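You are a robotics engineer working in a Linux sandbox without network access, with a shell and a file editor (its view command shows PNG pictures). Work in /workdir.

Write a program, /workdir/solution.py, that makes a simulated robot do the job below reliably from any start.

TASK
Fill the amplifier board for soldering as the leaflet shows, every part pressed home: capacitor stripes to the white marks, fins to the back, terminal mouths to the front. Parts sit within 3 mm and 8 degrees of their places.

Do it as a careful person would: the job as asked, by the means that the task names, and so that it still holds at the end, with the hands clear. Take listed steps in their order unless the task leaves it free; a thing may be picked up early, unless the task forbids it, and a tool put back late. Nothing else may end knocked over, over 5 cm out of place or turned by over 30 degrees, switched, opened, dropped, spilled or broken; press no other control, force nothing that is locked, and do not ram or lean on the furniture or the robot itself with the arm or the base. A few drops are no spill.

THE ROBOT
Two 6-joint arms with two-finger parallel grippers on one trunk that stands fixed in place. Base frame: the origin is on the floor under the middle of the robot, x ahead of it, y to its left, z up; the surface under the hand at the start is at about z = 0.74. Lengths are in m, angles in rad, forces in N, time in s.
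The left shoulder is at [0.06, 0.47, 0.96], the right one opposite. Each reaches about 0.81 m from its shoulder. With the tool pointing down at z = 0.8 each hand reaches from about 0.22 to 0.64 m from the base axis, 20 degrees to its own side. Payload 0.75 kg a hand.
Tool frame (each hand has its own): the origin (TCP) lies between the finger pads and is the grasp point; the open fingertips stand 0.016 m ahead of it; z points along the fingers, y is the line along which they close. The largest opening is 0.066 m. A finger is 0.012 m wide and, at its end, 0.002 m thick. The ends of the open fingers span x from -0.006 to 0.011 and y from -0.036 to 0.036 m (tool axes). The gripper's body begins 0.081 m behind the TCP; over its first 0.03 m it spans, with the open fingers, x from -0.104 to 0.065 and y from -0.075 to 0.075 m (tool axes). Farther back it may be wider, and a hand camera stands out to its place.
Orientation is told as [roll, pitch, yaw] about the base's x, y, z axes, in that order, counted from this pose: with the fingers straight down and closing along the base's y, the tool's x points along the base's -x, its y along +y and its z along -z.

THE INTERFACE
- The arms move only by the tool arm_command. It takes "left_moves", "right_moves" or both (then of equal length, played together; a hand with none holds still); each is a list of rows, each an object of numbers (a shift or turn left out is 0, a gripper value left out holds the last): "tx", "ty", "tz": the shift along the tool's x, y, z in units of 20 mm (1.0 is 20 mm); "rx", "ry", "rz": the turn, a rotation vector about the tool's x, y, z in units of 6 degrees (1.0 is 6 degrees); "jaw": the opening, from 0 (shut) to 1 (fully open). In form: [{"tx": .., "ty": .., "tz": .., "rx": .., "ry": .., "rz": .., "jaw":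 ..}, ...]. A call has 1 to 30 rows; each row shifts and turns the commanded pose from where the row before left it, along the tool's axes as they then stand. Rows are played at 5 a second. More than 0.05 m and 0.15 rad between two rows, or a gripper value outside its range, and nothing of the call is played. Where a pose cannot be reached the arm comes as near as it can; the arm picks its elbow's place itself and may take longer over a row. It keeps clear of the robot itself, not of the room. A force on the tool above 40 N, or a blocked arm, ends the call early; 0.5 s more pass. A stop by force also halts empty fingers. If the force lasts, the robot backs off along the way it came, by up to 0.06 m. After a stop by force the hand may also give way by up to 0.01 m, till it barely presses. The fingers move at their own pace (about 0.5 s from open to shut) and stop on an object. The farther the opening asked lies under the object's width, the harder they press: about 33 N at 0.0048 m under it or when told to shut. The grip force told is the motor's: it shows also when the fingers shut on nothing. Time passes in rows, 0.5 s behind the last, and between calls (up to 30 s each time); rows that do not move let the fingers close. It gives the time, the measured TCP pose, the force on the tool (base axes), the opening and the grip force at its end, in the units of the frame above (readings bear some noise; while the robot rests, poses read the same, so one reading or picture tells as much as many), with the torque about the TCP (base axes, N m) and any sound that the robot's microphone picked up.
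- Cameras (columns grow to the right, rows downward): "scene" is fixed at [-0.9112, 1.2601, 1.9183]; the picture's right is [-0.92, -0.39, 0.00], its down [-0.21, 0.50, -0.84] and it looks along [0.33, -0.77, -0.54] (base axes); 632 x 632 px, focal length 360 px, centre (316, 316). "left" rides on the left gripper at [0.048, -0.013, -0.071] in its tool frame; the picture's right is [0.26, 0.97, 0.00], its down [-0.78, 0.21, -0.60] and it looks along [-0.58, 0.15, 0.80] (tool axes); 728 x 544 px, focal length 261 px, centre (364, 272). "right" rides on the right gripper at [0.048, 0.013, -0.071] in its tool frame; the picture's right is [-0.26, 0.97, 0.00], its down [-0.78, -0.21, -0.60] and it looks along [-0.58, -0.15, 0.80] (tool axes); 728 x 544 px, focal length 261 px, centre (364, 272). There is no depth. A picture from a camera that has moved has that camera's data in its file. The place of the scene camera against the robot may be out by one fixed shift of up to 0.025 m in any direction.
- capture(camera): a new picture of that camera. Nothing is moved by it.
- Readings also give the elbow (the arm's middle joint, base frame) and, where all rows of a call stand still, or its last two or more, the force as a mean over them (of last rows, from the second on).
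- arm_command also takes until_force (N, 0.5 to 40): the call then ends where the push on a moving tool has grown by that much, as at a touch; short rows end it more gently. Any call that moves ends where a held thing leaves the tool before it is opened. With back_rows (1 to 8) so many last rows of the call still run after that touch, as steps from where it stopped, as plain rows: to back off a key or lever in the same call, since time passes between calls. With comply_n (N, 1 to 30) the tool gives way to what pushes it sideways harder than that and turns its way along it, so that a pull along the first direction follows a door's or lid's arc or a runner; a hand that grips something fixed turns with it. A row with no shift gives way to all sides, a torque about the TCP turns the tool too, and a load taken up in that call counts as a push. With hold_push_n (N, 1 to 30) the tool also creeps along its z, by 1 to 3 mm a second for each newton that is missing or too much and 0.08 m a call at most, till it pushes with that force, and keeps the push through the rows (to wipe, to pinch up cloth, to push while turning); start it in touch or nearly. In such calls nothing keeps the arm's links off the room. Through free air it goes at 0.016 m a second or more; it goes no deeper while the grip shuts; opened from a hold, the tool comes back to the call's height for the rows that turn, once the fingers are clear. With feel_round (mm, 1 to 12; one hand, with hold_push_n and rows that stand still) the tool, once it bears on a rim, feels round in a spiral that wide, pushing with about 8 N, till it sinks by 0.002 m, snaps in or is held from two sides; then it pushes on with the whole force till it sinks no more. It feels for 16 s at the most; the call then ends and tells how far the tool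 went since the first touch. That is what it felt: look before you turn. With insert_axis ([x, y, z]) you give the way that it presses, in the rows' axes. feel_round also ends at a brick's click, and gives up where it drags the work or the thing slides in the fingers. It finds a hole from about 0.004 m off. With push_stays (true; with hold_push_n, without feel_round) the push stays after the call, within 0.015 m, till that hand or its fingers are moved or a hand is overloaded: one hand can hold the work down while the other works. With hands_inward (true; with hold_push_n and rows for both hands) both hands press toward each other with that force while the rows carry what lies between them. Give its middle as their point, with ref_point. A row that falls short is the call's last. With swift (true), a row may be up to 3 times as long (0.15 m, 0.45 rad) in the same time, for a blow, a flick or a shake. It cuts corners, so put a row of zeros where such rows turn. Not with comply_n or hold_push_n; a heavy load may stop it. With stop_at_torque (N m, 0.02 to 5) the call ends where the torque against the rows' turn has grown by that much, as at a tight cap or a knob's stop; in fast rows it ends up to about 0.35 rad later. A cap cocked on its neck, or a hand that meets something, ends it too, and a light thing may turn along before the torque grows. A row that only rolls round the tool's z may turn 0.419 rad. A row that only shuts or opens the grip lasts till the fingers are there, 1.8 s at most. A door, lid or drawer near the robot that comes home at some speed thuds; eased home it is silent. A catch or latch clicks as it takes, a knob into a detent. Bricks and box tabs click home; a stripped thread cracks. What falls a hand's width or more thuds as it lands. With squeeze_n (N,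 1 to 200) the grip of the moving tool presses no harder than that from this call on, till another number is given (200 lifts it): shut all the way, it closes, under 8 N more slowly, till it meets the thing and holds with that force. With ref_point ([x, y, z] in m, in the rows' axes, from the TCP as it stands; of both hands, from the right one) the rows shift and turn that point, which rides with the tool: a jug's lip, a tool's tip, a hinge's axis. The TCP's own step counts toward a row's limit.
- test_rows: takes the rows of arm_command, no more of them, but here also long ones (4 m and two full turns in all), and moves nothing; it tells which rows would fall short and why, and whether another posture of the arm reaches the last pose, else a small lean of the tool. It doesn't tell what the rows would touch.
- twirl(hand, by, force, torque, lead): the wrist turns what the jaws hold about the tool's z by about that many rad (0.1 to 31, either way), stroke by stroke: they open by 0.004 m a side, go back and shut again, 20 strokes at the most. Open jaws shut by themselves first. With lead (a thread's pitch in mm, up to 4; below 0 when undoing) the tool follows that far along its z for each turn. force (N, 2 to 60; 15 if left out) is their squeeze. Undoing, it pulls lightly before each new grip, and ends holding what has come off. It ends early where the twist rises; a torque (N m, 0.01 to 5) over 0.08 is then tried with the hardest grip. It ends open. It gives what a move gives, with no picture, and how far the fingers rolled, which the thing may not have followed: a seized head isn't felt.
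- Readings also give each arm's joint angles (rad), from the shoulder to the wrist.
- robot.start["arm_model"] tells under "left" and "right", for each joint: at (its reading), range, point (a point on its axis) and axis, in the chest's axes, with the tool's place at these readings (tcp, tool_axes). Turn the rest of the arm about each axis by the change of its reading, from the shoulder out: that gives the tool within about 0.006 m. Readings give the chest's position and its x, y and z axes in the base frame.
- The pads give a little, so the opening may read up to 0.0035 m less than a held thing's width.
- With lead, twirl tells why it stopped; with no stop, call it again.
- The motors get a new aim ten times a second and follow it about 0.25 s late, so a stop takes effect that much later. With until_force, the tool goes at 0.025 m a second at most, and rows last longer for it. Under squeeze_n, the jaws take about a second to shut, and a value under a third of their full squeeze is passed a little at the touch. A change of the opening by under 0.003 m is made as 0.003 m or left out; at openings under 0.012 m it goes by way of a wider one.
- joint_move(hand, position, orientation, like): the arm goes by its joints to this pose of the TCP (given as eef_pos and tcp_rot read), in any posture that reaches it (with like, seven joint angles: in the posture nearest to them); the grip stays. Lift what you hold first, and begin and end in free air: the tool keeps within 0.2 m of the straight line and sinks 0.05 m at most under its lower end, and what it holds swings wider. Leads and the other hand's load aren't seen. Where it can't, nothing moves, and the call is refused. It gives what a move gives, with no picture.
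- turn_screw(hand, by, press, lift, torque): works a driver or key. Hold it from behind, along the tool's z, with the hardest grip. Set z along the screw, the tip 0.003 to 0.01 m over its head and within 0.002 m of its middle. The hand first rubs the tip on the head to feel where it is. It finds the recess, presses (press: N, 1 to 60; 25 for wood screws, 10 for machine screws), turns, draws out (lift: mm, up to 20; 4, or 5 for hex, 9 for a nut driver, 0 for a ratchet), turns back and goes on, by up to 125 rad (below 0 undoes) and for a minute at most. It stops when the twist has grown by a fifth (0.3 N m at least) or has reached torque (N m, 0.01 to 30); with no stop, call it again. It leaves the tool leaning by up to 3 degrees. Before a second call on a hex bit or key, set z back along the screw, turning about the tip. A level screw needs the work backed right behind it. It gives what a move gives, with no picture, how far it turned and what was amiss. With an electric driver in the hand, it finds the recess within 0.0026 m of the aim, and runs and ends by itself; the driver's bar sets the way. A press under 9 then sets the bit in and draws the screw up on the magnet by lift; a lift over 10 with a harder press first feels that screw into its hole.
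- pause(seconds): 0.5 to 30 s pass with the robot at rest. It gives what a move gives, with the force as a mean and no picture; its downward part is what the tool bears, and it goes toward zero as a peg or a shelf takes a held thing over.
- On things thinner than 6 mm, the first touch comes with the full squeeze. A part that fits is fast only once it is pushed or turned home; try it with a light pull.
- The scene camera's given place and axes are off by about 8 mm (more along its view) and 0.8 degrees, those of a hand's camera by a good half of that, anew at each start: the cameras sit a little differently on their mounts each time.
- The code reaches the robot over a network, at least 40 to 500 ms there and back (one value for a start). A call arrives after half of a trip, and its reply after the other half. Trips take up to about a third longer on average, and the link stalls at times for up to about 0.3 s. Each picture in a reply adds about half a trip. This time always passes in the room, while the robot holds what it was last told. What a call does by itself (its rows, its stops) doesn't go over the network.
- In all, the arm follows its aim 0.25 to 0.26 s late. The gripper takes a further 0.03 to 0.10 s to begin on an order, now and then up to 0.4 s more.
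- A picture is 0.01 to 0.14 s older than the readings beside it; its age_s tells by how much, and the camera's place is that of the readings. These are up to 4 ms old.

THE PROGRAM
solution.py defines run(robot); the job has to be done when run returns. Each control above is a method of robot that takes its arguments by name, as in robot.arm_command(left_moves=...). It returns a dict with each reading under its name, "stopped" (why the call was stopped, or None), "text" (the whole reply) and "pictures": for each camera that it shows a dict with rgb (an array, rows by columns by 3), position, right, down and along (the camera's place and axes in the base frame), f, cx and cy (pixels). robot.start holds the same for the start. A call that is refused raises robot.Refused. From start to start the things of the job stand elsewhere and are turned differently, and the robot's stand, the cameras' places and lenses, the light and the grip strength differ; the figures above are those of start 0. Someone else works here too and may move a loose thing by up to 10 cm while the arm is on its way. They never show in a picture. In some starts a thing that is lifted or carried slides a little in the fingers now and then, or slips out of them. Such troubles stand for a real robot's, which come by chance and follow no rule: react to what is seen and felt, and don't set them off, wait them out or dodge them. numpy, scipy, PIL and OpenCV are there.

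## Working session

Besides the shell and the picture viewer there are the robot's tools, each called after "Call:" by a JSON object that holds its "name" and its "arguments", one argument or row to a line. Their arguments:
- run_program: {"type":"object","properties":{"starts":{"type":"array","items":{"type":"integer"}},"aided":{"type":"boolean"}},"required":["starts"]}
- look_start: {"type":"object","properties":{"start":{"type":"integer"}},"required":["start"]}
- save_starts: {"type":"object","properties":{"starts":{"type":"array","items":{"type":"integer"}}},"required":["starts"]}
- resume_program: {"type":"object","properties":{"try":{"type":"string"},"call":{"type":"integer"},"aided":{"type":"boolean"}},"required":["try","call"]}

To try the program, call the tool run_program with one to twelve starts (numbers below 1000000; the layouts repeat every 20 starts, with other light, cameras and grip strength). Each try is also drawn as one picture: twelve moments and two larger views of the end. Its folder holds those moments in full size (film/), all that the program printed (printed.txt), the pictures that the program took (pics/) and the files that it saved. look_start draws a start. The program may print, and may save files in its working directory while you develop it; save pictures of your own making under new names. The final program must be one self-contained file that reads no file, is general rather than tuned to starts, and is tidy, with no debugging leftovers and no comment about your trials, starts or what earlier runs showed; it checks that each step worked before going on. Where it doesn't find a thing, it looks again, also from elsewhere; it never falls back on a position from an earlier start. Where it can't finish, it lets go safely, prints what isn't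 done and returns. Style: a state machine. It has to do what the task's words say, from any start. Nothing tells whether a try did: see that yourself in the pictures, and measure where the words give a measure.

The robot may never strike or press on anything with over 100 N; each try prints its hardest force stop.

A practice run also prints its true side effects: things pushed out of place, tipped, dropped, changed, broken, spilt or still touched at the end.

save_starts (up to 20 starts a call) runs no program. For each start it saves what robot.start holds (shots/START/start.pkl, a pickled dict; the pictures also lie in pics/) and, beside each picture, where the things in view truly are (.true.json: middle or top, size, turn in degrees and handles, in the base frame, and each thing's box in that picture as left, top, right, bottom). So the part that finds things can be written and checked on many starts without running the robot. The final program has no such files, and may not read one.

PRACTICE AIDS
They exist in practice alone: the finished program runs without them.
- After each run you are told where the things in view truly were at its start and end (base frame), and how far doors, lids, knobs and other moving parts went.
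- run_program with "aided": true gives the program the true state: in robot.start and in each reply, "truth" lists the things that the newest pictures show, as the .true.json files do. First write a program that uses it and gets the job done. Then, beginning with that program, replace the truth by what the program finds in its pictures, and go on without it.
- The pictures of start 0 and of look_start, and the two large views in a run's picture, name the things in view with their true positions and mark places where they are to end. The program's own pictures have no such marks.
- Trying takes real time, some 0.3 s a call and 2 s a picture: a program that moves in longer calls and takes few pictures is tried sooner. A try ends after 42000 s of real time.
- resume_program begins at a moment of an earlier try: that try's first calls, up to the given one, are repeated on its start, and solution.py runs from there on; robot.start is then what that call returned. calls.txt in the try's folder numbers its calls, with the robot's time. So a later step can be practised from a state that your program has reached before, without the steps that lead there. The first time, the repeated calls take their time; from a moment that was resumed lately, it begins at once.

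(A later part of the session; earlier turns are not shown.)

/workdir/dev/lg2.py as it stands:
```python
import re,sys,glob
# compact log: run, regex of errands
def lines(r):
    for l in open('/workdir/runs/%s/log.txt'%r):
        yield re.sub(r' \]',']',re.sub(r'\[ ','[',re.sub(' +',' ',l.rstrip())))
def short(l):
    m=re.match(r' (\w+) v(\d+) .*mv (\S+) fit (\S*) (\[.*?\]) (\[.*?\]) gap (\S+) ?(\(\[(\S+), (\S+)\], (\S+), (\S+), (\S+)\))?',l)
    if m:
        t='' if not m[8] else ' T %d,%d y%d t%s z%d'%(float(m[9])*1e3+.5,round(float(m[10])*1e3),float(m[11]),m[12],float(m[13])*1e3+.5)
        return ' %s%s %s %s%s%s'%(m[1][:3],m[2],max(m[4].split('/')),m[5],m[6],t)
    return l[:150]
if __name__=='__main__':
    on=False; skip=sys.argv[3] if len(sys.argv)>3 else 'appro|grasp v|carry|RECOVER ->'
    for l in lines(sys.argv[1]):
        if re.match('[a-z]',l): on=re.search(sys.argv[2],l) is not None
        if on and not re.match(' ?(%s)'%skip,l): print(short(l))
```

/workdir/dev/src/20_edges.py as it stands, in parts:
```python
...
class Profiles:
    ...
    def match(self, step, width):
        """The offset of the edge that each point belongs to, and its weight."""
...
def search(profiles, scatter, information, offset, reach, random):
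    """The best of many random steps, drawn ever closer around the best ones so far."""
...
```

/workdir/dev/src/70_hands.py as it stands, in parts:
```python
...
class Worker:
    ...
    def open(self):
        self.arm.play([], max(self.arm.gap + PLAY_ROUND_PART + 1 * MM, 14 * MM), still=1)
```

View /workdir/runs/024_start15/film.png

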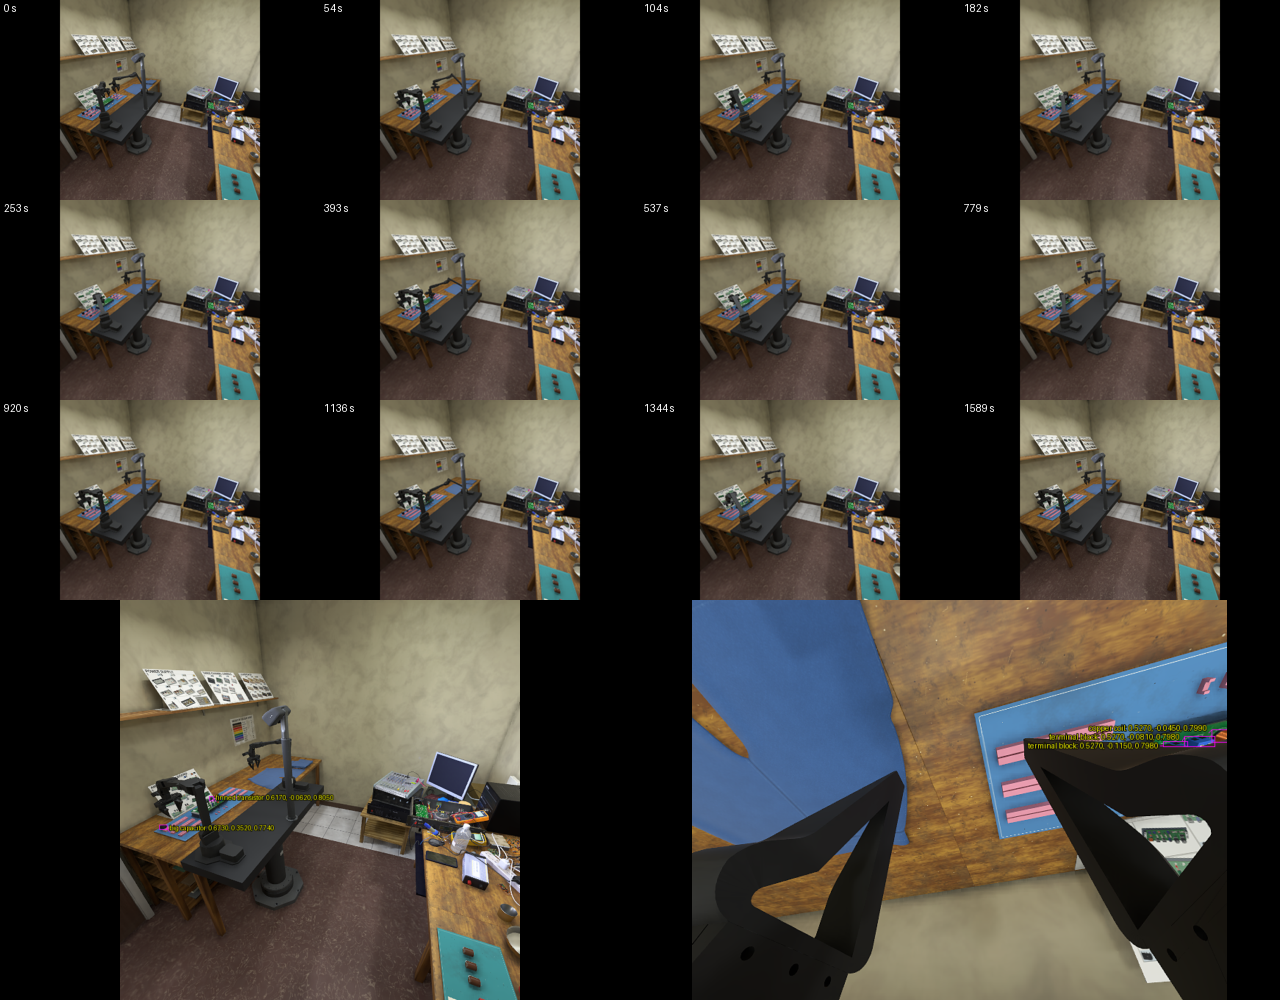

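```bash
cd /workdir/dev; python3 - <<'E'
import pickle
for r in ('024_start1','024_start0'):
    V,C=pickle.load(open('../runs/%s/x.pkl'%r,'rb'))
    last=None
    for i,v in enumerate(V):
        T=[(t['name'],t['centre'],t['yaw'],t['tilt'],t['foot_top_z']) for t in v['truth'] if ('fuse' in t['name'] and r.endswith('1') and 36<i<75) or (t['tilt']>25)]
        if T and T!=last: print(r,i,v['tag'],T); last=T
E
grep -l "left the tool" ../runs/*/log.txt ../runs/*/printed.txt 2>/dev/null; ls ../runs | wc -l; ls ../runs | cut -d_ -f1 | uniq -c | tr '\n' ' '
```

```text
024_start1 37 APPROACH [('cartridge fuse', [0.504, 0.085, 0.757], 90.0, 39, [0.75, 0.764]), ('cartridge fuse', [0.459, -0.045, 0.764], -90.0, 11, [0.758, 0.77])]
024_start1 38 GRASP [('cartridge fuse', [0.504, 0.085, 0.757], 90.0, 39, [0.75, 0.764]), ('cartridge fuse', [0.456, -0.049, 0.788], -90.0, 10, [0.782, 0.794])]
024_start1 39 CARRY [('cartridge fuse', [0.504, 0.085, 0.757], 90.0, 39, [0.75, 0.764]), ('cartridge fuse', [0.462, 0.043, 0.802], -90.0, 11, [0.796, 0.808])]
024_start1 40 SET_DOWN [('cartridge fuse', [0.504, 0.085, 0.757], 90.0, 39, [0.75, 0.764]), ('cartridge fuse', [0.462, 0.044, 0.781], -91.0, 12, [0.775, 0.787])]
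024_start1 41 RELEASE [('cartridge fuse', [0.504, 0.085, 0.757], 90.0, 39, [0.75, 0.764]), ('cartridge fuse', [0.459, 0.046, 0.764], -90.0, 11, [0.758, 0.77])]
024_start1 43 GRASP [('cartridge fuse', [0.504, 0.085, 0.757], 90.0, 39, [0.75, 0.764]), ('cartridge fuse', [0.46, 0.046, 0.807], -90.0, 10, [0.801, 0.813])]
024_start1 44 CARRY [('cartridge fuse', [0.504, 0.085, 0.757], 90.0, 39, [0.75, 0.764]), ('cartridge fuse', [0.532, 0.116, 0.844], -90.0, 9, [0.839, 0.85])]
024_start1 45 INSERT [('cartridge fuse', [0.504, 0.085, 0.757], 90.0, 39, [0.75, 0.764]), ('cartridge fuse', [0.532, 0.113, 0.82], -90.0, 10, [0.814, 0.826])]
024_start1 46 PRESS [('cartridge fuse', [0.504, 0.085, 0.757], 90.0, 39, [0.75, 0.764]), ('cartridge fuse', [0.53, 0.114, 0.803], -90.0, 13, [0.795, 0.812])]
024_start1 47 INSERT [('cartridge fuse', [0.504, 0.085, 0.757], 90.0, 39, [0.75, 0.764]), ('cartridge fuse', [0.529, 0.112, 0.817], -90.0, 10, [0.811, 0.824])]
024_start1 48 CARRY [('cartridge fuse', [0.504, 0.085, 0.757], 90.0, 39, [0.75, 0.764]), ('cartridge fuse', [0.459, 0.047, 0.8], 90.0, 11, [0.794, 0.806])]
024_start1 49 SET_DOWN [('cartridge fuse', [0.504, 0.085, 0.757], 90.0, 39, [0.75, 0.764]), ('cartridge fuse', [0.46, 0.043, 0.78], 90.0, 10, [0.774, 0.786])]
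024_start1 50 RELEASE [('cartridge fuse', [0.504, 0.085, 0.757], 90.0, 39, [0.75, 0.764]), ('cartridge fuse', [0.461, 0.044, 0.764], 90.0, 11, [0.758, 0.77])]
024_start1 52 GRASP [('cartridge fuse', [0.504, 0.085, 0.757], 90.0, 39, [0.75, 0.764]), ('cartridge fuse', [0.458, 0.046, 0.8], 90.0, 12, [0.794, 0.807])]
024_start1 53 CARRY [('cartridge fuse', [0.504, 0.085, 0.757], 90.0, 39, [0.75, 0.764]), ('cartridge fuse', [0.53, 0.117, 0.841], 90.0, 12, [0.835, 0.847])]
024_start1 54 INSERT [('cartridge fuse', [0.504, 0.085, 0.757], 90.0, 39, [0.75, 0.764]), ('cartridge fuse', [0.531, 0.114, 0.819], 90.0, 11, [0.813, 0.825])]
024_start1 55 PRESS [('cartridge fuse', [0.504, 0.085, 0.757], 90.0, 39, [0.75, 0.764]), ('cartridge fuse', [0.53, 0.115, 0.803], 90.0, 13, [0.795, 0.812])]
024_start1 56 INSERT [('cartridge fuse', [0.504, 0.085, 0.757], 90.0, 39, [0.75, 0.764]), ('cartridge fuse', [0.529, 0.115, 0.816], 90.0, 12, [0.809, 0.822])]
024_start1 57 STOCK [('cartridge fuse', [0.504, 0.085, 0.757], 90.0, 39, [0.75, 0.764]), ('cartridge fuse', [0.449, 0.129, 0.757], -180.0, 11, [0.751, 0.763])]
024_start1 68 STOCK [('cartridge fuse', [0.504, 0.085, 0.757], 90.0, 39, [0.75, 0.764])]
024_start1 69 STOCK [('cartridge fuse', [0.504, 0.085, 0.757], 90.0, 39, [0.75, 0.764]), ('cartridge fuse', [0.449, 0.129, 0.757], -180.0, 11, [0.751, 0.763])]
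024_start1 71 STOCK [('cartridge fuse', [0.504, 0.085, 0.757], 90.0, 39, [0.75, 0.764])]
024_start1 73 STOCK [('cartridge fuse', [0.504, 0.085, 0.757], 90.0, 39, [0.75, 0.764]), ('cartridge fuse', [0.449, 0.129, 0.757], -180.0, 11, [0.751, 0.763])]
024_start1 76 STOCK [('cartridge fuse', [0.504, 0.085, 0.757], 90.0, 39, [0.75, 0.764])]
024_start0 65 PUSH [('cartridge fuse', [0.528, 0.065, 0.801], -90.0, 30, [0.794, 0.808])]
024_start0 103 RELEASE [('cartridge fuse', [0.528, 0.066, 0.801], -90.0, 30, [0.794, 0.808])]
024_start0 128 INSERT [('cement resistor', [0.572, -0.056, 0.823], -87.0, 26, [0.806, 0.841])]
024_start0 129 PRESS [('cement resistor', [0.57, -0.059, 0.807], -88.0, 27, [0.79, 0.824])]
024_start0 130 INSERT [('cement resistor', [0.572, -0.06, 0.824], -88.0, 27, [0.807, 0.841])]
024_start0 131 CARRY [('cement resistor', [0.568, -0.205, 0.818], -88.0, 27, [0.801, 0.835]), ('cartridge fuse', [0.528, 0.066, 0.801], -90.0, 30, [0.794, 0.808])]
024_start0 132 SET_DOWN [('cement resistor', [0.564, -0.204, 0.793], -88.0, 26, [0.776, 0.81]), ('cartridge fuse', [0.528, 0.066, 0.801], -90.0, 30, [0.794, 0.808])]
024_start0 133 SET_DOWN [('cement resistor', [0.567, -0.203, 0.796], -88.0, 33, [0.779, 0.813]), ('cartridge fuse', [0.528, 0.066, 0.801], -90.0, 30, [0.794, 0.808])]
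024_start0 134 SET_DOWN [('cement resistor', [0.563, -0.203, 0.804], -89.0, 33, [0.787, 0.821]), ('cartridge fuse', [0.528, 0.066, 0.801], -90.0, 30, [0.794, 0.808])]
024_start0 135 SET_DOWN [('cement resistor', [0.565, -0.204, 0.795], -88.0, 33, [0.778, 0.811]), ('cartridge fuse', [0.528, 0.066, 0.801], -90.0, 30, [0.794, 0.808])]
024_start0 136 SET_DOWN [('cement resistor', [0.562, -0.206, 0.802], -90.0, 33, [0.785, 0.818]), ('cartridge fuse', [0.528, 0.066, 0.801], -90.0, 30, [0.794, 0.808])]
024_start0 137 SET_DOWN [('cement resistor', [0.565, -0.203, 0.796], -89.0, 33, [0.779, 0.813]), ('cartridge fuse', [0.528, 0.066, 0.801], -90.0, 30, [0.794, 0.808])]
024_start0 138 SET_DOWN [('cement resistor', [0.563, -0.205, 0.802], -89.0, 33, [0.786, 0.819]), ('cartridge fuse', [0.528, 0.066, 0.801], -90.0, 30, [0.794, 0.808])]
024_start0 139 SET_DOWN [('cement resistor', [0.563, -0.205, 0.793], -89.0, 33, [0.776, 0.81]), ('cartridge fuse', [0.528, 0.066, 0.801], -90.0, 30, [0.794, 0.808])]
024_start0 140 SET_DOWN [('cement resistor', [0.56, -0.205, 0.8], -91.0, 32, [0.783, 0.817]), ('cartridge fuse', [0.528, 0.066, 0.801], -90.0, 30, [0.794, 0.808])]
024_start0 141 CARRY [('cement resistor', [0.561, -0.204, 0.815], -91.0, 32, [0.798, 0.831]), ('cartridge fuse', [0.528, 0.066, 0.801], -90.0, 30, [0.794, 0.808])]
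024_start0 142 SET_DOWN [('cement resistor', [0.563, -0.204, 0.793], -92.0, 34, [0.777, 0.81]), ('cartridge fuse', [0.528, 0.066, 0.801], -90.0, 30, [0.794, 0.808])]
024_start0 143 SET_DOWN [('cement resistor', [0.563, -0.205, 0.794], -92.0, 33, [0.777, 0.811]), ('cartridge fuse', [0.528, 0.066, 0.801], -90.0, 30, [0.794, 0.808])]
024_start0 144 SET_DOWN [('cement resistor', [0.562, -0.205, 0.802], -92.0, 32, [0.785, 0.818]), ('cartridge fuse', [0.528, 0.066, 0.801], -90.0, 30, [0.794, 0.808])]
024_start0 145 SET_DOWN [('cement resistor', [0.562, -0.204, 0.793], -91.0, 33, [0.777, 0.81]), ('cartridge fuse', [0.528, 0.066, 0.801], -90.0, 30, [0.794, 0.808])]
024_start0 146 SET_DOWN [('cement resistor', [0.562, -0.205, 0.801], -92.0, 32, [0.785, 0.818]), ('cartridge fuse', [0.528, 0.066, 0.801], -90.0, 30, [0.794, 0.808])]
024_start0 147 SET_DOWN [('cement resistor', [0.563, -0.204, 0.793], -92.0, 32, [0.776, 0.809]), ('cartridge fuse', [0.528, 0.066, 0.801], -90.0, 30, [0.794, 0.808])]
024_start0 148 SET_DOWN [('cement resistor', [0.563, -0.205, 0.802], -92.0, 32, [0.785, 0.819]), ('cartridge fuse', [0.528, 0.066, 0.801], -90.0, 30, [0.794, 0.808])]
024_start0 149 SET_DOWN [('cement resistor', [0.562, -0.204, 0.795], -91.0, 32, [0.778, 0.812]), ('cartridge fuse', [0.528, 0.066, 0.801], -90.0, 30, [0.794, 0.808])]
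024_start0 150 SET_DOWN [('cement resistor', [0.561, -0.204, 0.802], -92.0, 32, [0.785, 0.818]), ('cartridge fuse', [0.528, 0.066, 0.801], -90.0, 30, [0.794, 0.808])]
024_start0 151 CARRY [('cement resistor', [0.562, -0.205, 0.813], -92.0, 32, [0.797, 0.83]), ('cartridge fuse', [0.528, 0.066, 0.801], -90.0, 30, [0.794, 0.808])]
024_start0 152 SET_DOWN [('cement resistor', [0.563, -0.205, 0.793], -92.0, 32, [0.777, 0.81]), ('cartridge fuse', [0.528, 0.066, 0.801], -90.0, 30, [0.794, 0.808])]
024_start0 153 SET_DOWN [('cement resistor', [0.563, -0.204, 0.792], -92.0, 33, [0.776, 0.809]), ('cartridge fuse', [0.528, 0.066, 0.801], -90.0, 30, [0.794, 0.808])]
024_start0 154 SET_DOWN [('cement resistor', [0.562, -0.205, 0.801], -91.0, 32, [0.784, 0.817]), ('cartridge fuse', [0.528, 0.066, 0.801], -90.0, 30, [0.794, 0.808])]
024_start0 155 SET_DOWN [('cement resistor', [0.563, -0.206, 0.795], -91.0, 33, [0.778, 0.811]), ('cartridge fuse', [0.528, 0.066, 0.801], -90.0, 30, [0.794, 0.808])]
024_start0 156 SET_DOWN [('cement resistor', [0.561, -0.204, 0.801], -92.0, 33, [0.785, 0.818]), ('cartridge fuse', [0.528, 0.066, 0.801], -90.0, 30, [0.794, 0.808])]
024_start0 157 SET_DOWN [('cement resistor', [0.563, -0.204, 0.793], -90.0, 33, [0.776, 0.81]), ('cartridge fuse', [0.528, 0.066, 0.801], -90.0, 30, [0.794, 0.808])]
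024_start0 158 SET_DOWN [('cement resistor', [0.561, -0.204, 0.801], -89.0, 33, [0.785, 0.818]), ('cartridge fuse', [0.528, 0.066, 0.801], -90.0, 30, [0.794, 0.808])]
024_start0 159 SET_DOWN [('cement resistor', [0.562, -0.204, 0.794], -91.0, 33, [0.778, 0.811]), ('cartridge fuse', [0.528, 0.066, 0.801], -90.0, 30, [0.794, 0.808])]
024_start0 160 SET_DOWN [('cement resistor', [0.562, -0.205, 0.802], -91.0, 32, [0.785, 0.819]), ('cartridge fuse', [0.528, 0.066, 0.801], -90.0, 30, [0.794, 0.808])]
024_start0 161 CARRY [('cement resistor', [0.562, -0.205, 0.813], -91.0, 32, [0.796, 0.83]), ('cartridge fuse', [0.528, 0.066, 0.801], -90.0, 30, [0.794, 0.808])]
024_start0 162 SET_DOWN [('cement resistor', [0.563, -0.205, 0.793], -92.0, 32, [0.776, 0.81]), ('cartridge fuse', [0.528, 0.066, 0.801], -90.0, 30, [0.794, 0.808])]
024_start0 163 SET_DOWN [('cement resistor', [0.563, -0.204, 0.794], -91.0, 32, [0.778, 0.811]), ('cartridge fuse', [0.528, 0.066, 0.801], -90.0, 30, [0.794, 0.808])]
024_start0 164 SET_DOWN [('cement resistor', [0.563, -0.205, 0.802], -93.0, 32, [0.785, 0.818]), ('cartridge fuse', [0.528, 0.066, 0.801], -90.0, 30, [0.794, 0.808])]
024_start0 165 SET_DOWN [('cement resistor', [0.563, -0.204, 0.794], -92.0, 32, [0.777, 0.811]), ('cartridge fuse', [0.528, 0.066, 0.801], -90.0, 30, [0.794, 0.808])]
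024_start0 166 SET_DOWN [('cement resistor', [0.562, -0.204, 0.801], -92.0, 32, [0.785, 0.818]), ('cartridge fuse', [0.528, 0.066, 0.801], -90.0, 30, [0.794, 0.808])]
024_start0 167 SET_DOWN [('cement resistor', [0.561, -0.205, 0.793], -92.0, 32, [0.776, 0.81]), ('cartridge fuse', [0.528, 0.066, 0.801], -90.0, 30, [0.794, 0.808])]
024_start0 168 SET_DOWN [('cement resistor', [0.562, -0.205, 0.801], -91.0, 32, [0.784, 0.818]), ('cartridge fuse', [0.528, 0.066, 0.801], -90.0, 30, [0.794, 0.808])]
024_start0 169 SET_DOWN [('cement resistor', [0.562, -0.204, 0.793], -91.0, 32, [0.776, 0.809]), ('cartridge fuse', [0.528, 0.066, 0.801], -90.0, 30, [0.794, 0.808])]
024_start0 170 SET_DOWN [('cement resistor', [0.562, -0.205, 0.802], -91.0, 32, [0.785, 0.819]), ('cartridge fuse', [0.528, 0.066, 0.801], -90.0, 30, [0.794, 0.808])]
024_start0 171 RELEASE [('cement resistor', [0.52, -0.201, 0.761], -92.0, 106, [0.752, 0.771]), ('cartridge fuse', [0.528, 0.066, 0.801], -90.0, 30, [0.794, 0.808])]
024_start0 173 RELEASE [('cement resistor', [0.52, -0.201, 0.761], -92.0, 106, [0.752, 0.771])]
024_start0 174 RELEASE [('cement resistor', [0.52, -0.201, 0.761], -92.0, 106, [0.752, 0.771]), ('cartridge fuse', [0.528, 0.066, 0.801], -90.0, 30, [0.794, 0.808])]
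024_start0 177 STOCK [('cartridge fuse', [0.528, 0.066, 0.801], -90.0, 30, [0.794, 0.808])]
024_start0 178 STOCK [('cement resistor', [0.52, -0.201, 0.761], -92.0, 106, [0.752, 0.771]), ('cartridge fuse', [0.528, 0.066, 0.801], -90.0, 30, [0.794, 0.808])]
024_start0 181 STOCK [('cement resistor', [0.52, -0.201, 0.761], -92.0, 106, [0.752, 0.771])]
024_start0 193 STOCK [('cement resistor', [0.52, -0.201, 0.761], -92.0, 106, [0.752, 0.771]), ('cartridge fuse', [0.528, 0.066, 0.801], -90.0, 30, [0.794, 0.808])]
024_start0 194 STOCK [('cement resistor', [0.52, -0.201, 0.761], -92.0, 106, [0.752, 0.771])]
024_start0 198 STOCK [('cement resistor', [0.52, -0.201, 0.761], -92.0, 106, [0.752, 0.771]), ('cartridge fuse', [0.528, 0.066, 0.801], -90.0, 30, [0.794, 0.808])]
024_start0 199 STOCK [('cartridge fuse', [0.528, 0.066, 0.801], -90.0, 30, [0.794, 0.808])]
024_start0 200 STOCK [('cement resistor', [0.52, -0.201, 0.761], -92.0, 106, [0.752, 0.771])]
024_start0 202 STOCK [('cement resistor', [0.52, -0.201, 0.761], -92.0, 106, [0.752, 0.771]), ('cartridge fuse', [0.528, 0.066, 0.801], -90.0, 30, [0.794, 0.808])]
024_start0 205 CARRY [('cement resistor', [0.52, -0.201, 0.761], -92.0, 106, [0.752, 0.771])]
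024_start0 208 INSERT [('cement resistor', [0.52, -0.201, 0.761], -92.0, 107, [0.752, 0.771])]
024_start0 209 RELEASE [('cement resistor', [0.52, -0.201, 0.761], -92.0, 106, [0.752, 0.771])]
024_start0 212 CARRY [('cartridge fuse', [0.528, 0.066, 0.801], -90.0, 30, [0.794, 0.808])]
024_start0 216 CARRY [('cement resistor', [0.52, -0.201, 0.761], -92.0, 106, [0.752, 0.771])]
024_start0 218 RELEASE [('cement resistor', [0.52, -0.201, 0.761], -92.0, 107, [0.752, 0.771])]
024_start0 221 CARRY [('cartridge fuse', [0.528, 0.066, 0.801], -90.0, 30, [0.794, 0.808])]
024_start0 225 GRASP [('cement resistor', [0.52, -0.201, 0.761], -92.0, 107, [0.752, 0.771])]
024_start0 229 APPROACH [('cement resistor', [0.52, -0.201, 0.761], -92.0, 106, [0.752, 0.771])]
024_start0 233 RELEASE [('cement resistor', [0.52, -0.201, 0.761], -92.0, 107, [0.752, 0.771])]
024_start0 239 APPROACH [('cartridge fuse', [0.527, 0.065, 0.801], -90.0, 30, [0.794, 0.808])]
024_start0 271 INSPECT [('cement resistor', [0.52, -0.202, 0.761], -91.0, 106, [0.752, 0.771])]
../runs/021_start2/log.txt
../runs/022_start9/log.txt
../runs/024_start1/log.txt
../runs/024_start15/log.txt
61
      1 002       1 003       1 004       1 005       1 006       5 007       1 008       1 009       1 010       1 011       1 012       1 013       1 014       1 015       1 016       2 017       8 018       1 019       1 020       4 021       6 022       8 023      12 024 
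```

```bash
cd /workdir/dev; cat > fu1.py <<'E'
import re,sys,glob
from lg2 import lines
for r in sorted(x.split('/')[-1] for p in sys.argv[1:] for x in glob.glob('/workdir/runs/'+p+'*')):
    on=False; L=list(lines(r)); k=0
    for i,l in enumerate(L):
        if re.match('[a-z]',l):
            on=l.startswith('fuse') and 'board' in l; k=0
            if on: h=re.search(r'\[-43\. (\S+)\].*(left|right) hd (\S+) ln (\S+)',l); head='%s y%.0f %s%s/%s'%(r[1:3]+'_'+r[9:],float(h[1]),h[2][0],h[3],h[4])
        if on and l.startswith(' inse '):
            st=[s.split(':') for s in l.split()[1:]]
            seq=' '.join('%s:%s,%s'%(f,v.split(',')[0],v.split(',')[2].split('(')[0]) for f,v in st)
            ld=re.search(r'land \[(\S+) (\S+) ',L[i-1]); after=re.search(r'fit \S* \[(.*?)\] \[(.*?)\]',L[i+1])
            print(head,'#%d'%k,'S' if l.endswith('S') else 'piv '+after[2].split()[1] if after else '?',ld[2] if ld else '',seq); k+=1
E
python3 fu1.py 024 | cut -c1-140
```

```text
24_0 y113 l-90/9 #0 piv -6.4 0. 5:0.1,3.5 5:0.1,3.0 5:0.0,3.0 5:-0.2,2.6 10:-0.6,0.6 14:-1.5,-1.9 18:-2.6,-5.4
24_0 y113 l-90/9 #0 piv -6. -0.2 5:0.3,3.7 5:0.2,3.0 5:0.1,2.7 5:-0.2,2.5 10:-0.8,1.1 14:-1.2,-0.9 18:-2.7,-4.7
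24_0 y113 l-90/6 #0 S 0.3 5:-0.3,3.0 5:-0.4,2.8 5:-0.6,2.7 10:-1.4,-0.3
24_0 y62 l90/-21 #0 piv -4.4 -0.1 5:-0.6,4.1 10:-0.6,2.8 14:-0.9,1.0 18:-0.9,0.2 22:-1.3,-0.5
24_0 y62 l-90/15 #0 piv 1. 0.6 5:-0.4,3.4 5:-0.2,2.6 5:-0.3,2.3 5:-0.5,2.1 10:-0.8,1.4 14:-1.8,-1.3 18:-2.4,-4.9
24_1 y113 l-90/9 #0 piv -6.3 0.1 5:-0.2,3.5 5:-0.5,3.0 5:-0.5,2.9 5:-0.6,2.9 10:-0.8,1.9 14:-1.7,-0.9 18:-2.7,-4.7
24_1 y113 l-90/9 #0 piv -5.7 -0.4 5:0.6,3.0 5:0.4,1.7 5:0.3,1.2 5:0.0,0.1 10:-0.1,-0.1 14:-0.6,-1.0 18:-1.3,-4.0
24_1 y113 l90/9 #0 piv -5.2 0. 5:0.1,3.4 5:-0.0,2.9 5:-0.1,2.8 5:-0.2,2.4 10:-0.7,0.9 14:-1.1,-0.1 18:-2.5,-3.7
24_10 y113 l-90/9 #0 piv -6. -0.2 5:0.2,3.1 5:0.0,2.6 5:0.2,2.5 5:0.1,2.5 10:0.0,1.3 14:-0.4,-0.2 18:-1.3,-4.0
24_10 y113 l-90/9 #0 piv -6. 0.2 5:0.1,4.0 5:-0.1,2.8 5:-0.2,2.5 5:-0.4,2.4 10:-1.0,0.5 14:-1.2,-0.4 18:-2.5,-3.8
24_10 y113 l90/9 #0 S -0.1 5:-0.1,3.2 5:-0.2,3.1 5:-0.2,3.0 5:-0.2,3.0 10:-0.7,0.7 14:-0.9,-0.8
24_10 y62 l90/-21 #0 S -0.4 5:-1.1,4.1 10:-0.9,2.1 14:-0.6,-0.3
24_12 y113 l-90/12 #0 piv -6.9 -0.4 5:0.4,3.9 5:0.3,3.5 5:0.3,3.2 5:0.1,3.0 10:-0.6,1.5 14:-0.9,-0.4 18:-2.1,-2.9
24_12 y113 l90/12 #0 piv -5.3 -0.1 5:0.2,4.4 5:-0.1,3.8 5:-0.1,3.7 5:-0.2,3.6 10:-0.5,3.4 14:-1.2,1.5 18:-2.8,-3.8
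24_12 y113 l-90/9 #0 piv -5.3 -0.3 5:0.4,3.8 5:0.5,3.5 5:0.4,3.3 5:0.0,2.9 10:-0.4,2.5 14:-1.0,-0.1 18:-1.8,-1.5 22:-2.0,-1.5
24_12 y113 l90/9 #0 piv -5.4 -0.4 5:0.5,4.7 5:0.5,4.3 5:-0.2,4.4 5:-0.3,4.3 10:-0.6,4.1 14:-1.1,1.6 18:-2.1,-1.8 22:-2.9,-3.5
24_12 y113 l90/9 #0 piv -5.1 -0.1 5:0.0,4.9 5:0.1,4.5 5:-0.1,4.3 5:-0.2,4.2 10:-0.4,3.6 14:-1.2,1.0 18:-2.7,-4.3
24_12 y113 l-90/9 #0 piv -6.3 0.5 5:-0.5,4.7 5:-0.7,4.1 10:-0.9,3.6 14:-1.2,2.1 18:-2.0,-2.0 22:-2.4,-2.0
24_12 y113 l90/6 #0 piv -4.3 -0.5 5:0.5,4.8 5:0.4,4.6 5:0.2,4.4 5:0.2,4.3 10:-0.2,4.0 14:-0.9,1.7 18:-2.2,-3.6
24_12 y62 l-90/18 #0 piv -6.1 -0.1 5:0.1,4.0 5:-0.1,3.2 5:-0.2,3.0 5:-0.3,2.9 10:-0.7,0.7 14:-1.5,-0.5 18:-2.1,-3.3
24_12 y62 l-90/15 #0 piv 0. -0.2 5:0.1,4.1 5:0.1,3.9 5:0.1,3.8 5:-0.0,3.7 10:-0.5,2.5 14:-1.5,0.2 18:-2.5,-3.0
24_14 y113 l-90/12 #0 piv -5.7 -0.5 5:0.7,3.5 5:0.5,3.1 5:0.3,3.0 5:0.1,2.8 10:-0.7,1.0 14:-1.2,0.5 18:-2.2,-2.0 22:-3.5,-5.9
24_14 y113 l-90/9 #0 S 0.1 5:-0.2,2.8 5:0.1,2.1 5:-0.0,1.9 5:-0.6,0.0
24_14 y62 l-90/18 #0 S -0.2 5:0.1,3.7 5:0.1,3.7 5:0.1,3.6 5:-0.3,3.2 10:-1.7,-0.4 14:-2.4,-1.2
24_15 y113 l-90/9 #0 piv -7.1 -0.3 5:0.2,4.0 5:0.1,3.7 5:-0.1,3.5 5:-0.1,3.5 10:-0.2,3.1 14:-1.0,-0.2 18:-1.7,-2.7
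24_15 y113 l-90/9 #0 S 0.1 5:0.0,3.7 5:-0.0,3.4 5:-0.1,3.3 5:-0.2,3.3 10:-0.5,2.7 14:-1.4,-0.7 18:-1.9,-3.5
24_15 y62 l90/-21 #0 S -0.5 5:-0.6,1.8 10:-0.7,-0.8 14:-0.7,-2.0
24_16 y113 l-90/9 #0 piv -5.8 0. 5:-0.0,4.1 5:-0.1,4.0 5:-0.1,4.0 5:-0.1,3.9 10:-0.2,3.5 14:-0.8,0.9 18:-2.3,-4.1
24_16 y113 l90/9 #0 S -0.1 5:0.1,3.8 5:0.1,2.8 5:-0.0,2.8 5:0.0,2.8 10:-0.2,2.4 14:-0.9,-0.2
24_16 y62 l-90/18 #0 piv -6.5 -0.4 5:0.4,4.1 5:0.5,3.8 5:0.4,3.7 5:0.4,3.6 10:0.3,3.3 14:-0.2,1.8 18:-2.3,-4.5
24_16 y62 l90/18 #0 piv -6.2 -0. 5:-0.0,4.0 5:0.2,3.7 5:0.2,3.8 5:0.1,3.6 10:-0.3,2.6 14:-1.5,-1.8 18:-2.0,-1.8 22:-2.6,-1.9
24_16 y62 l-90/18 #0 piv -4.2 -0.1 5:0.3,4.2 5:0.2,4.2 5:0.2,4.0 5:0.1,4.0 10:0.2,3.2 14:-0.4,1.9 18:-1.6,-3.0
24_16 y62 l-90/18 #0 S -0.1 5:0.2,5.5 5:0.0,5.4 5:0.0,5.3 5:0.0,5.3 10:-1.7,2.5 14:-1.8,-0.5
24_17 y113 l-90/6 #0 piv -5.9 -0.2 5:0.3,3.4 5:0.2,2.9 5:-0.0,2.8 5:-0.1,2.7 10:-0.7,0.5 14:-1.3,-1.0 18:-2.5,-4.9
24_17 y113 l-90/6 #0 piv -6.3 -0.4 5:0.6,3.1 5:0.5,2.6 5:0.0,2.7 5:-0.2,2.6 10:-0.3,1.1 14:-1.1,-1.4 18:-2.4,-5.1
24_17 y113 l-90/6 #0 S 0. 5:-0.2,3.5 5:-0.2,3.0 5:-0.4,2.9 5:-0.5,2.8 10:-1.0,1.6 14:-2.2,-2.7
24_17 y62 l90/-21 #0 piv -6.4 -0.2 5:-0.6,3.5 10:-0.5,0.9 14:-0.5,0.4 18:-0.5,0.1 22:-0.7,-1.6
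24_17 y62 l-90/15 #0 piv -6.7 -0.4 5:0.6,3.9 5:0.3,3.3 5:0.2,3.2 5:0.0,3.0 10:-0.3,0.7 14:-1.0,-0.3 18:-2.1,-4.1
24_17 y62 l-90/18 #0 S 0. 5:0.0,4.1 5:0.0,3.5 5:-0.1,3.3 5:-0.2,3.3 10:-0.7,2.1 14:-1.6,-1.3 18:-2.5,-4.0
24_2 y113 l-90/6 #0 piv -6.5 0. 5:0.3,3.5 5:-0.1,2.8 5:-0.2,2.6 5:-0.5,2.3 10:-1.0,0.4 14:-1.4,-1.2 18:-3.6,-7.3
24_2 y113 l90/6 #0 S 0. 5:0.1,3.1 5:-0.1,2.8 5:-0.2,2.7 5:-0.3,2.6 10:-0.7,1.6 14:-1.2,-1.7
24_2 y62 l-90/21 #0 piv -3.6 -0.4 5:0.3,2.7 5:-0.0,2.3 5:-0.6,0.7 10:-1.0,0.4 14:-2.6,-2.0 18:-2.6,-2.8
24_2 y62 l-90/15 #0 piv -5.8 -0.2 5:0.4,2.5 5:-0.0,0.8 5:-0.2,0.6 5:-0.4,0.7 10:-0.6,0.3 14:-1.3,-1.9 18:-2.1,-3.6
24_2 y62 l-90/18 #0 S 0.2 5:-0.2,3.3 5:-0.4,3.0 5:-0.4,2.8 5:-0.8,2.8 10:-1.3,0.9 14:-2.3,-3.0
24_4 y113 l-90/12 #0 piv -4.2 0.2 5:-0.2,4.5 5:-0.3,4.1 5:-0.1,3.8 5:-0.2,3.8 10:-0.5,3.6
24_4 y113 l-90/12 #1 piv -1.1 0.2 5:0.1,3.7 5:0.0,3.6 5:0.1,3.5 5:0.2,3.5 10:0.5,1.9
24_4 y62 l-90/21 #0 S 0.3 5:-0.4,4.0 5:-0.3,3.7 5:-0.5,2.4 5:-0.6,0.8
24_5 y113 l-90/9 #0 S 0.5 5:-0.3,2.9 5:-0.4,2.6 5:-1.0,-0.0
24_5 y62 l-90/18 #0 piv -6.9 -0.2 5:0.2,3.8 5:0.3,3.6 5:0.2,3.3 5:-0.3,3.2 10:-1.0,1.3
24_5 y62 l-90/18 #0 piv -7.1 -0. 5:0.1,3.5 5:0.0,3.4 5:-0.3,2.9 5:-0.3,2.8 10:-0.6,1.3
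24_5 y62 l-90/18 #0 piv -7.2 -0.7 5:0.7,3.6 5:0.3,2.8 5:-0.0,2.4 5:-0.5,1.3 10:-0.7,0.9
24_5 y62 l-90/18 #0 piv -1.8 -0.2 5:0.1,3.9 5:-0.0,3.8 5:-0.1,3.6 5:-0.2,3.6 10:-0.5,3.0
24_5 y62 l-90/18 #1 S 0.2 5:-0.1,3.6 5:0.9,2.2 10:1.4,-0.5
24_6 y113 l-90/9 #0 piv -6.7 0.1 5:-0.1,3.8 5:-0.1,2.9 5:-0.1,2.8 5:-0.3,2.7 10:-1.0,1.3 14:-2.2,-3.0
24_6 y113 l-90/6 #0 S 0.4 5:-0.3,3.0 5:-0.4,2.7 5:-0.4,2.5 5:-0.5,2.6 10:-1.3,0.1
24_6 y62 l-90/18 #0 piv -6.8 -0.4 5:0.7,4.0 5:0.6,3.8 5:0.4,3.7 5:0.1,3.4 10:-0.3,2.9 14:-1.1,0.4 18:-1.9,-2.3 22:-2.0,-2.8
24_6 y62 l-90/18 #0 piv -6.8 -0.4 5:0.4,4.1 5:0.3,3.8 5:0.2,3.8 5:0.1,3.8 10:-0.5,2.4 14:-1.5,-0.3 18:-2.6,-4.3
24_6 y62 l-90/18 #0 piv -7.2 -0.3 5:0.6,4.2 5:0.5,4.2 5:0.5,4.2 5:0.5,4.2 10:0.2,3.1 14:-0.6,0.8 18:-1.5,-0.0 22:-2.0,-0.1
24_6 y62 l-90/18 #0 piv -6. 0. 5:-0.1,3.8 5:-0.2,3.6 5:-0.3,3.5 5:-0.4,3.5 10:-0.6,3.2 14:-1.6,0.6 18:-2.5,-1.6 22:-2.6,-2.8
24_6 y62 l-90/18 #0 S 0.5 5:-0.4,3.3 5:-0.4,2.9 5:-0.4,2.8 5:-0.5,2.8 10:-0.8,2.1 14:-1.8,-1.2
```

```bash
cd /workdir/dev; grep -h -A7 '^fuse.*board' ../runs/023_start*/log.txt | grep -E 'inse ' | head -3 | cut -c1-200; python3 fu1.py 023 2>&1 | cut -c1-130; grep -n "landings\|def press" -A0 old/v23/*.py | head
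```

```text
     inse 5:0.3,0.4,2.3(11) 10:0.3,0.2,-0.7(12)S
     inse 5:-0.9,-0.2,3.6(12)
     inse 5:-0.2,0.2,4.4(6) 10:-0.3,0.7,2.6(14) 14:-0.3,0.6,1.5(17) 18:-0.5,0.4,-4.4(17)
23_11 y113 l-90/6 #0 S -0.2 5:0.3,2.3 10:0.3,-0.7
23_11 y62 l90/-21 #0 piv 1.2 -0.4 5:-0.9,3.6
23_11 y62 l90/-21 #1 piv -6.5 0.2 5:-0.1,3.6 10:-0.3,0.8 14:-0.5,-0.2 18:-0.1,-1.6
23_11 y62 l90/-21 #2 S 0.3 5:0.5,2.7 10:0.3,0.4
23_13 y113 l-90/6 #0 piv -0.2 0.5 5:-0.2,4.4 10:-0.3,2.6 14:-0.3,1.5 18:-0.5,-4.4
23_13 y62 l-90/21 #0 S 0.2 5:0.2,3.4 10:0.1,0.9 14:-0.3,-1.9
23_3 y113 l-90/9 #0 S -0.4 5:0.5,2.5 10:0.1,-0.7
23_3 y62 l-90/18 #0 S 0.3 5:-0.1,2.8 10:-0.4,1.6 14:-0.6,-1.3
23_4 y113 l-90/12 #0 piv -0.9 0.5 5:-0.4,3.4 8:-0.2,2.9
23_4 y62 l-90/18 #0 S -0.3 5:0.5,2.2 8:0.5,-0.5
23_5 y113 l-90/9 #0 piv -0.8 -0.4 5:0.6,3.2 8:0.6,2.4
23_5 y62 l-90/18 #0 piv -5. -0.6 5:0.6,3.5 8:0.6,2.4
23_5 y62 l-90/18 #1 S -0.5 5:1.2,1.8 8:1.0,-1.3
23_7 y113 l-90/9 #0 piv -6.5 -0.5 5:0.3,4.0 10:0.0,3.3 14:-0.3,-1.2
23_7 y113 l90/9 #0 piv 8.4 -0.3 5:-0.2,3.5 10:-0.1,1.7 14:-0.2,-0.8
23_7 y113 l90/9 #1 S 0.5 5:0.6,2.4 10:0.5,1.9 14:0.6,-1.1
23_7 y62 l90/-21 #0 piv -2.3 -0.4 5:-0.2,3.2 10:0.2,2.4 14:0.7,-1.6
23_7 y62 l90/-21 #1 S 0. 5:0.0,7.1 10:0.5,6.7 14:1.7,0.5 14:2.0,0.4
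23_8 y113 l-90/12 #0 S 0.1 5:0.2,3.7 10:0.2,2.8 14:-0.1,1.0 18:-0.5,-3.2
23_8 y62 l-90/21 #0 S 0.2 5:-0.2,3.8 10:-0.1,-0.2
23_9 y113 l-90/6 #0 piv 8.3 0.5 5:-0.4,3.1 10:-0.3,1.5 14:0.1,-1.7
23_9 y113 l-90/6 #1 piv -7.2 0.3 5:-0.0,4.2 10:-0.1,3.0 14:-0.3,0.3 18:-0.3,-1.2
23_9 y113 l-90/6 #0 S -0.3 5:0.5,3.4 10:0.6,-0.3
23_9 y62 l-90/21 #0 piv -2.5 -0.3 5:1.1,2.7
23_9 y62 l-90/21 #1 piv 7.9 -0.2 5:0.2,3.1 10:-0.1,0.2 14:-0.1,-0.8
23_9 y62 l-90/21 #2 S 0.1 5:-0.1,2.7 10:0.0,-1.0
old/v23/40_arm.py:275:    def press(self, shift, force, point, rows=1):
--
old/v23/70_hands.py:148:    def pressing(self, tool, point, forces, feet=None):
--
old/v23/70_hands.py:172:    def press(self, goal, leeway, forces, done):
```

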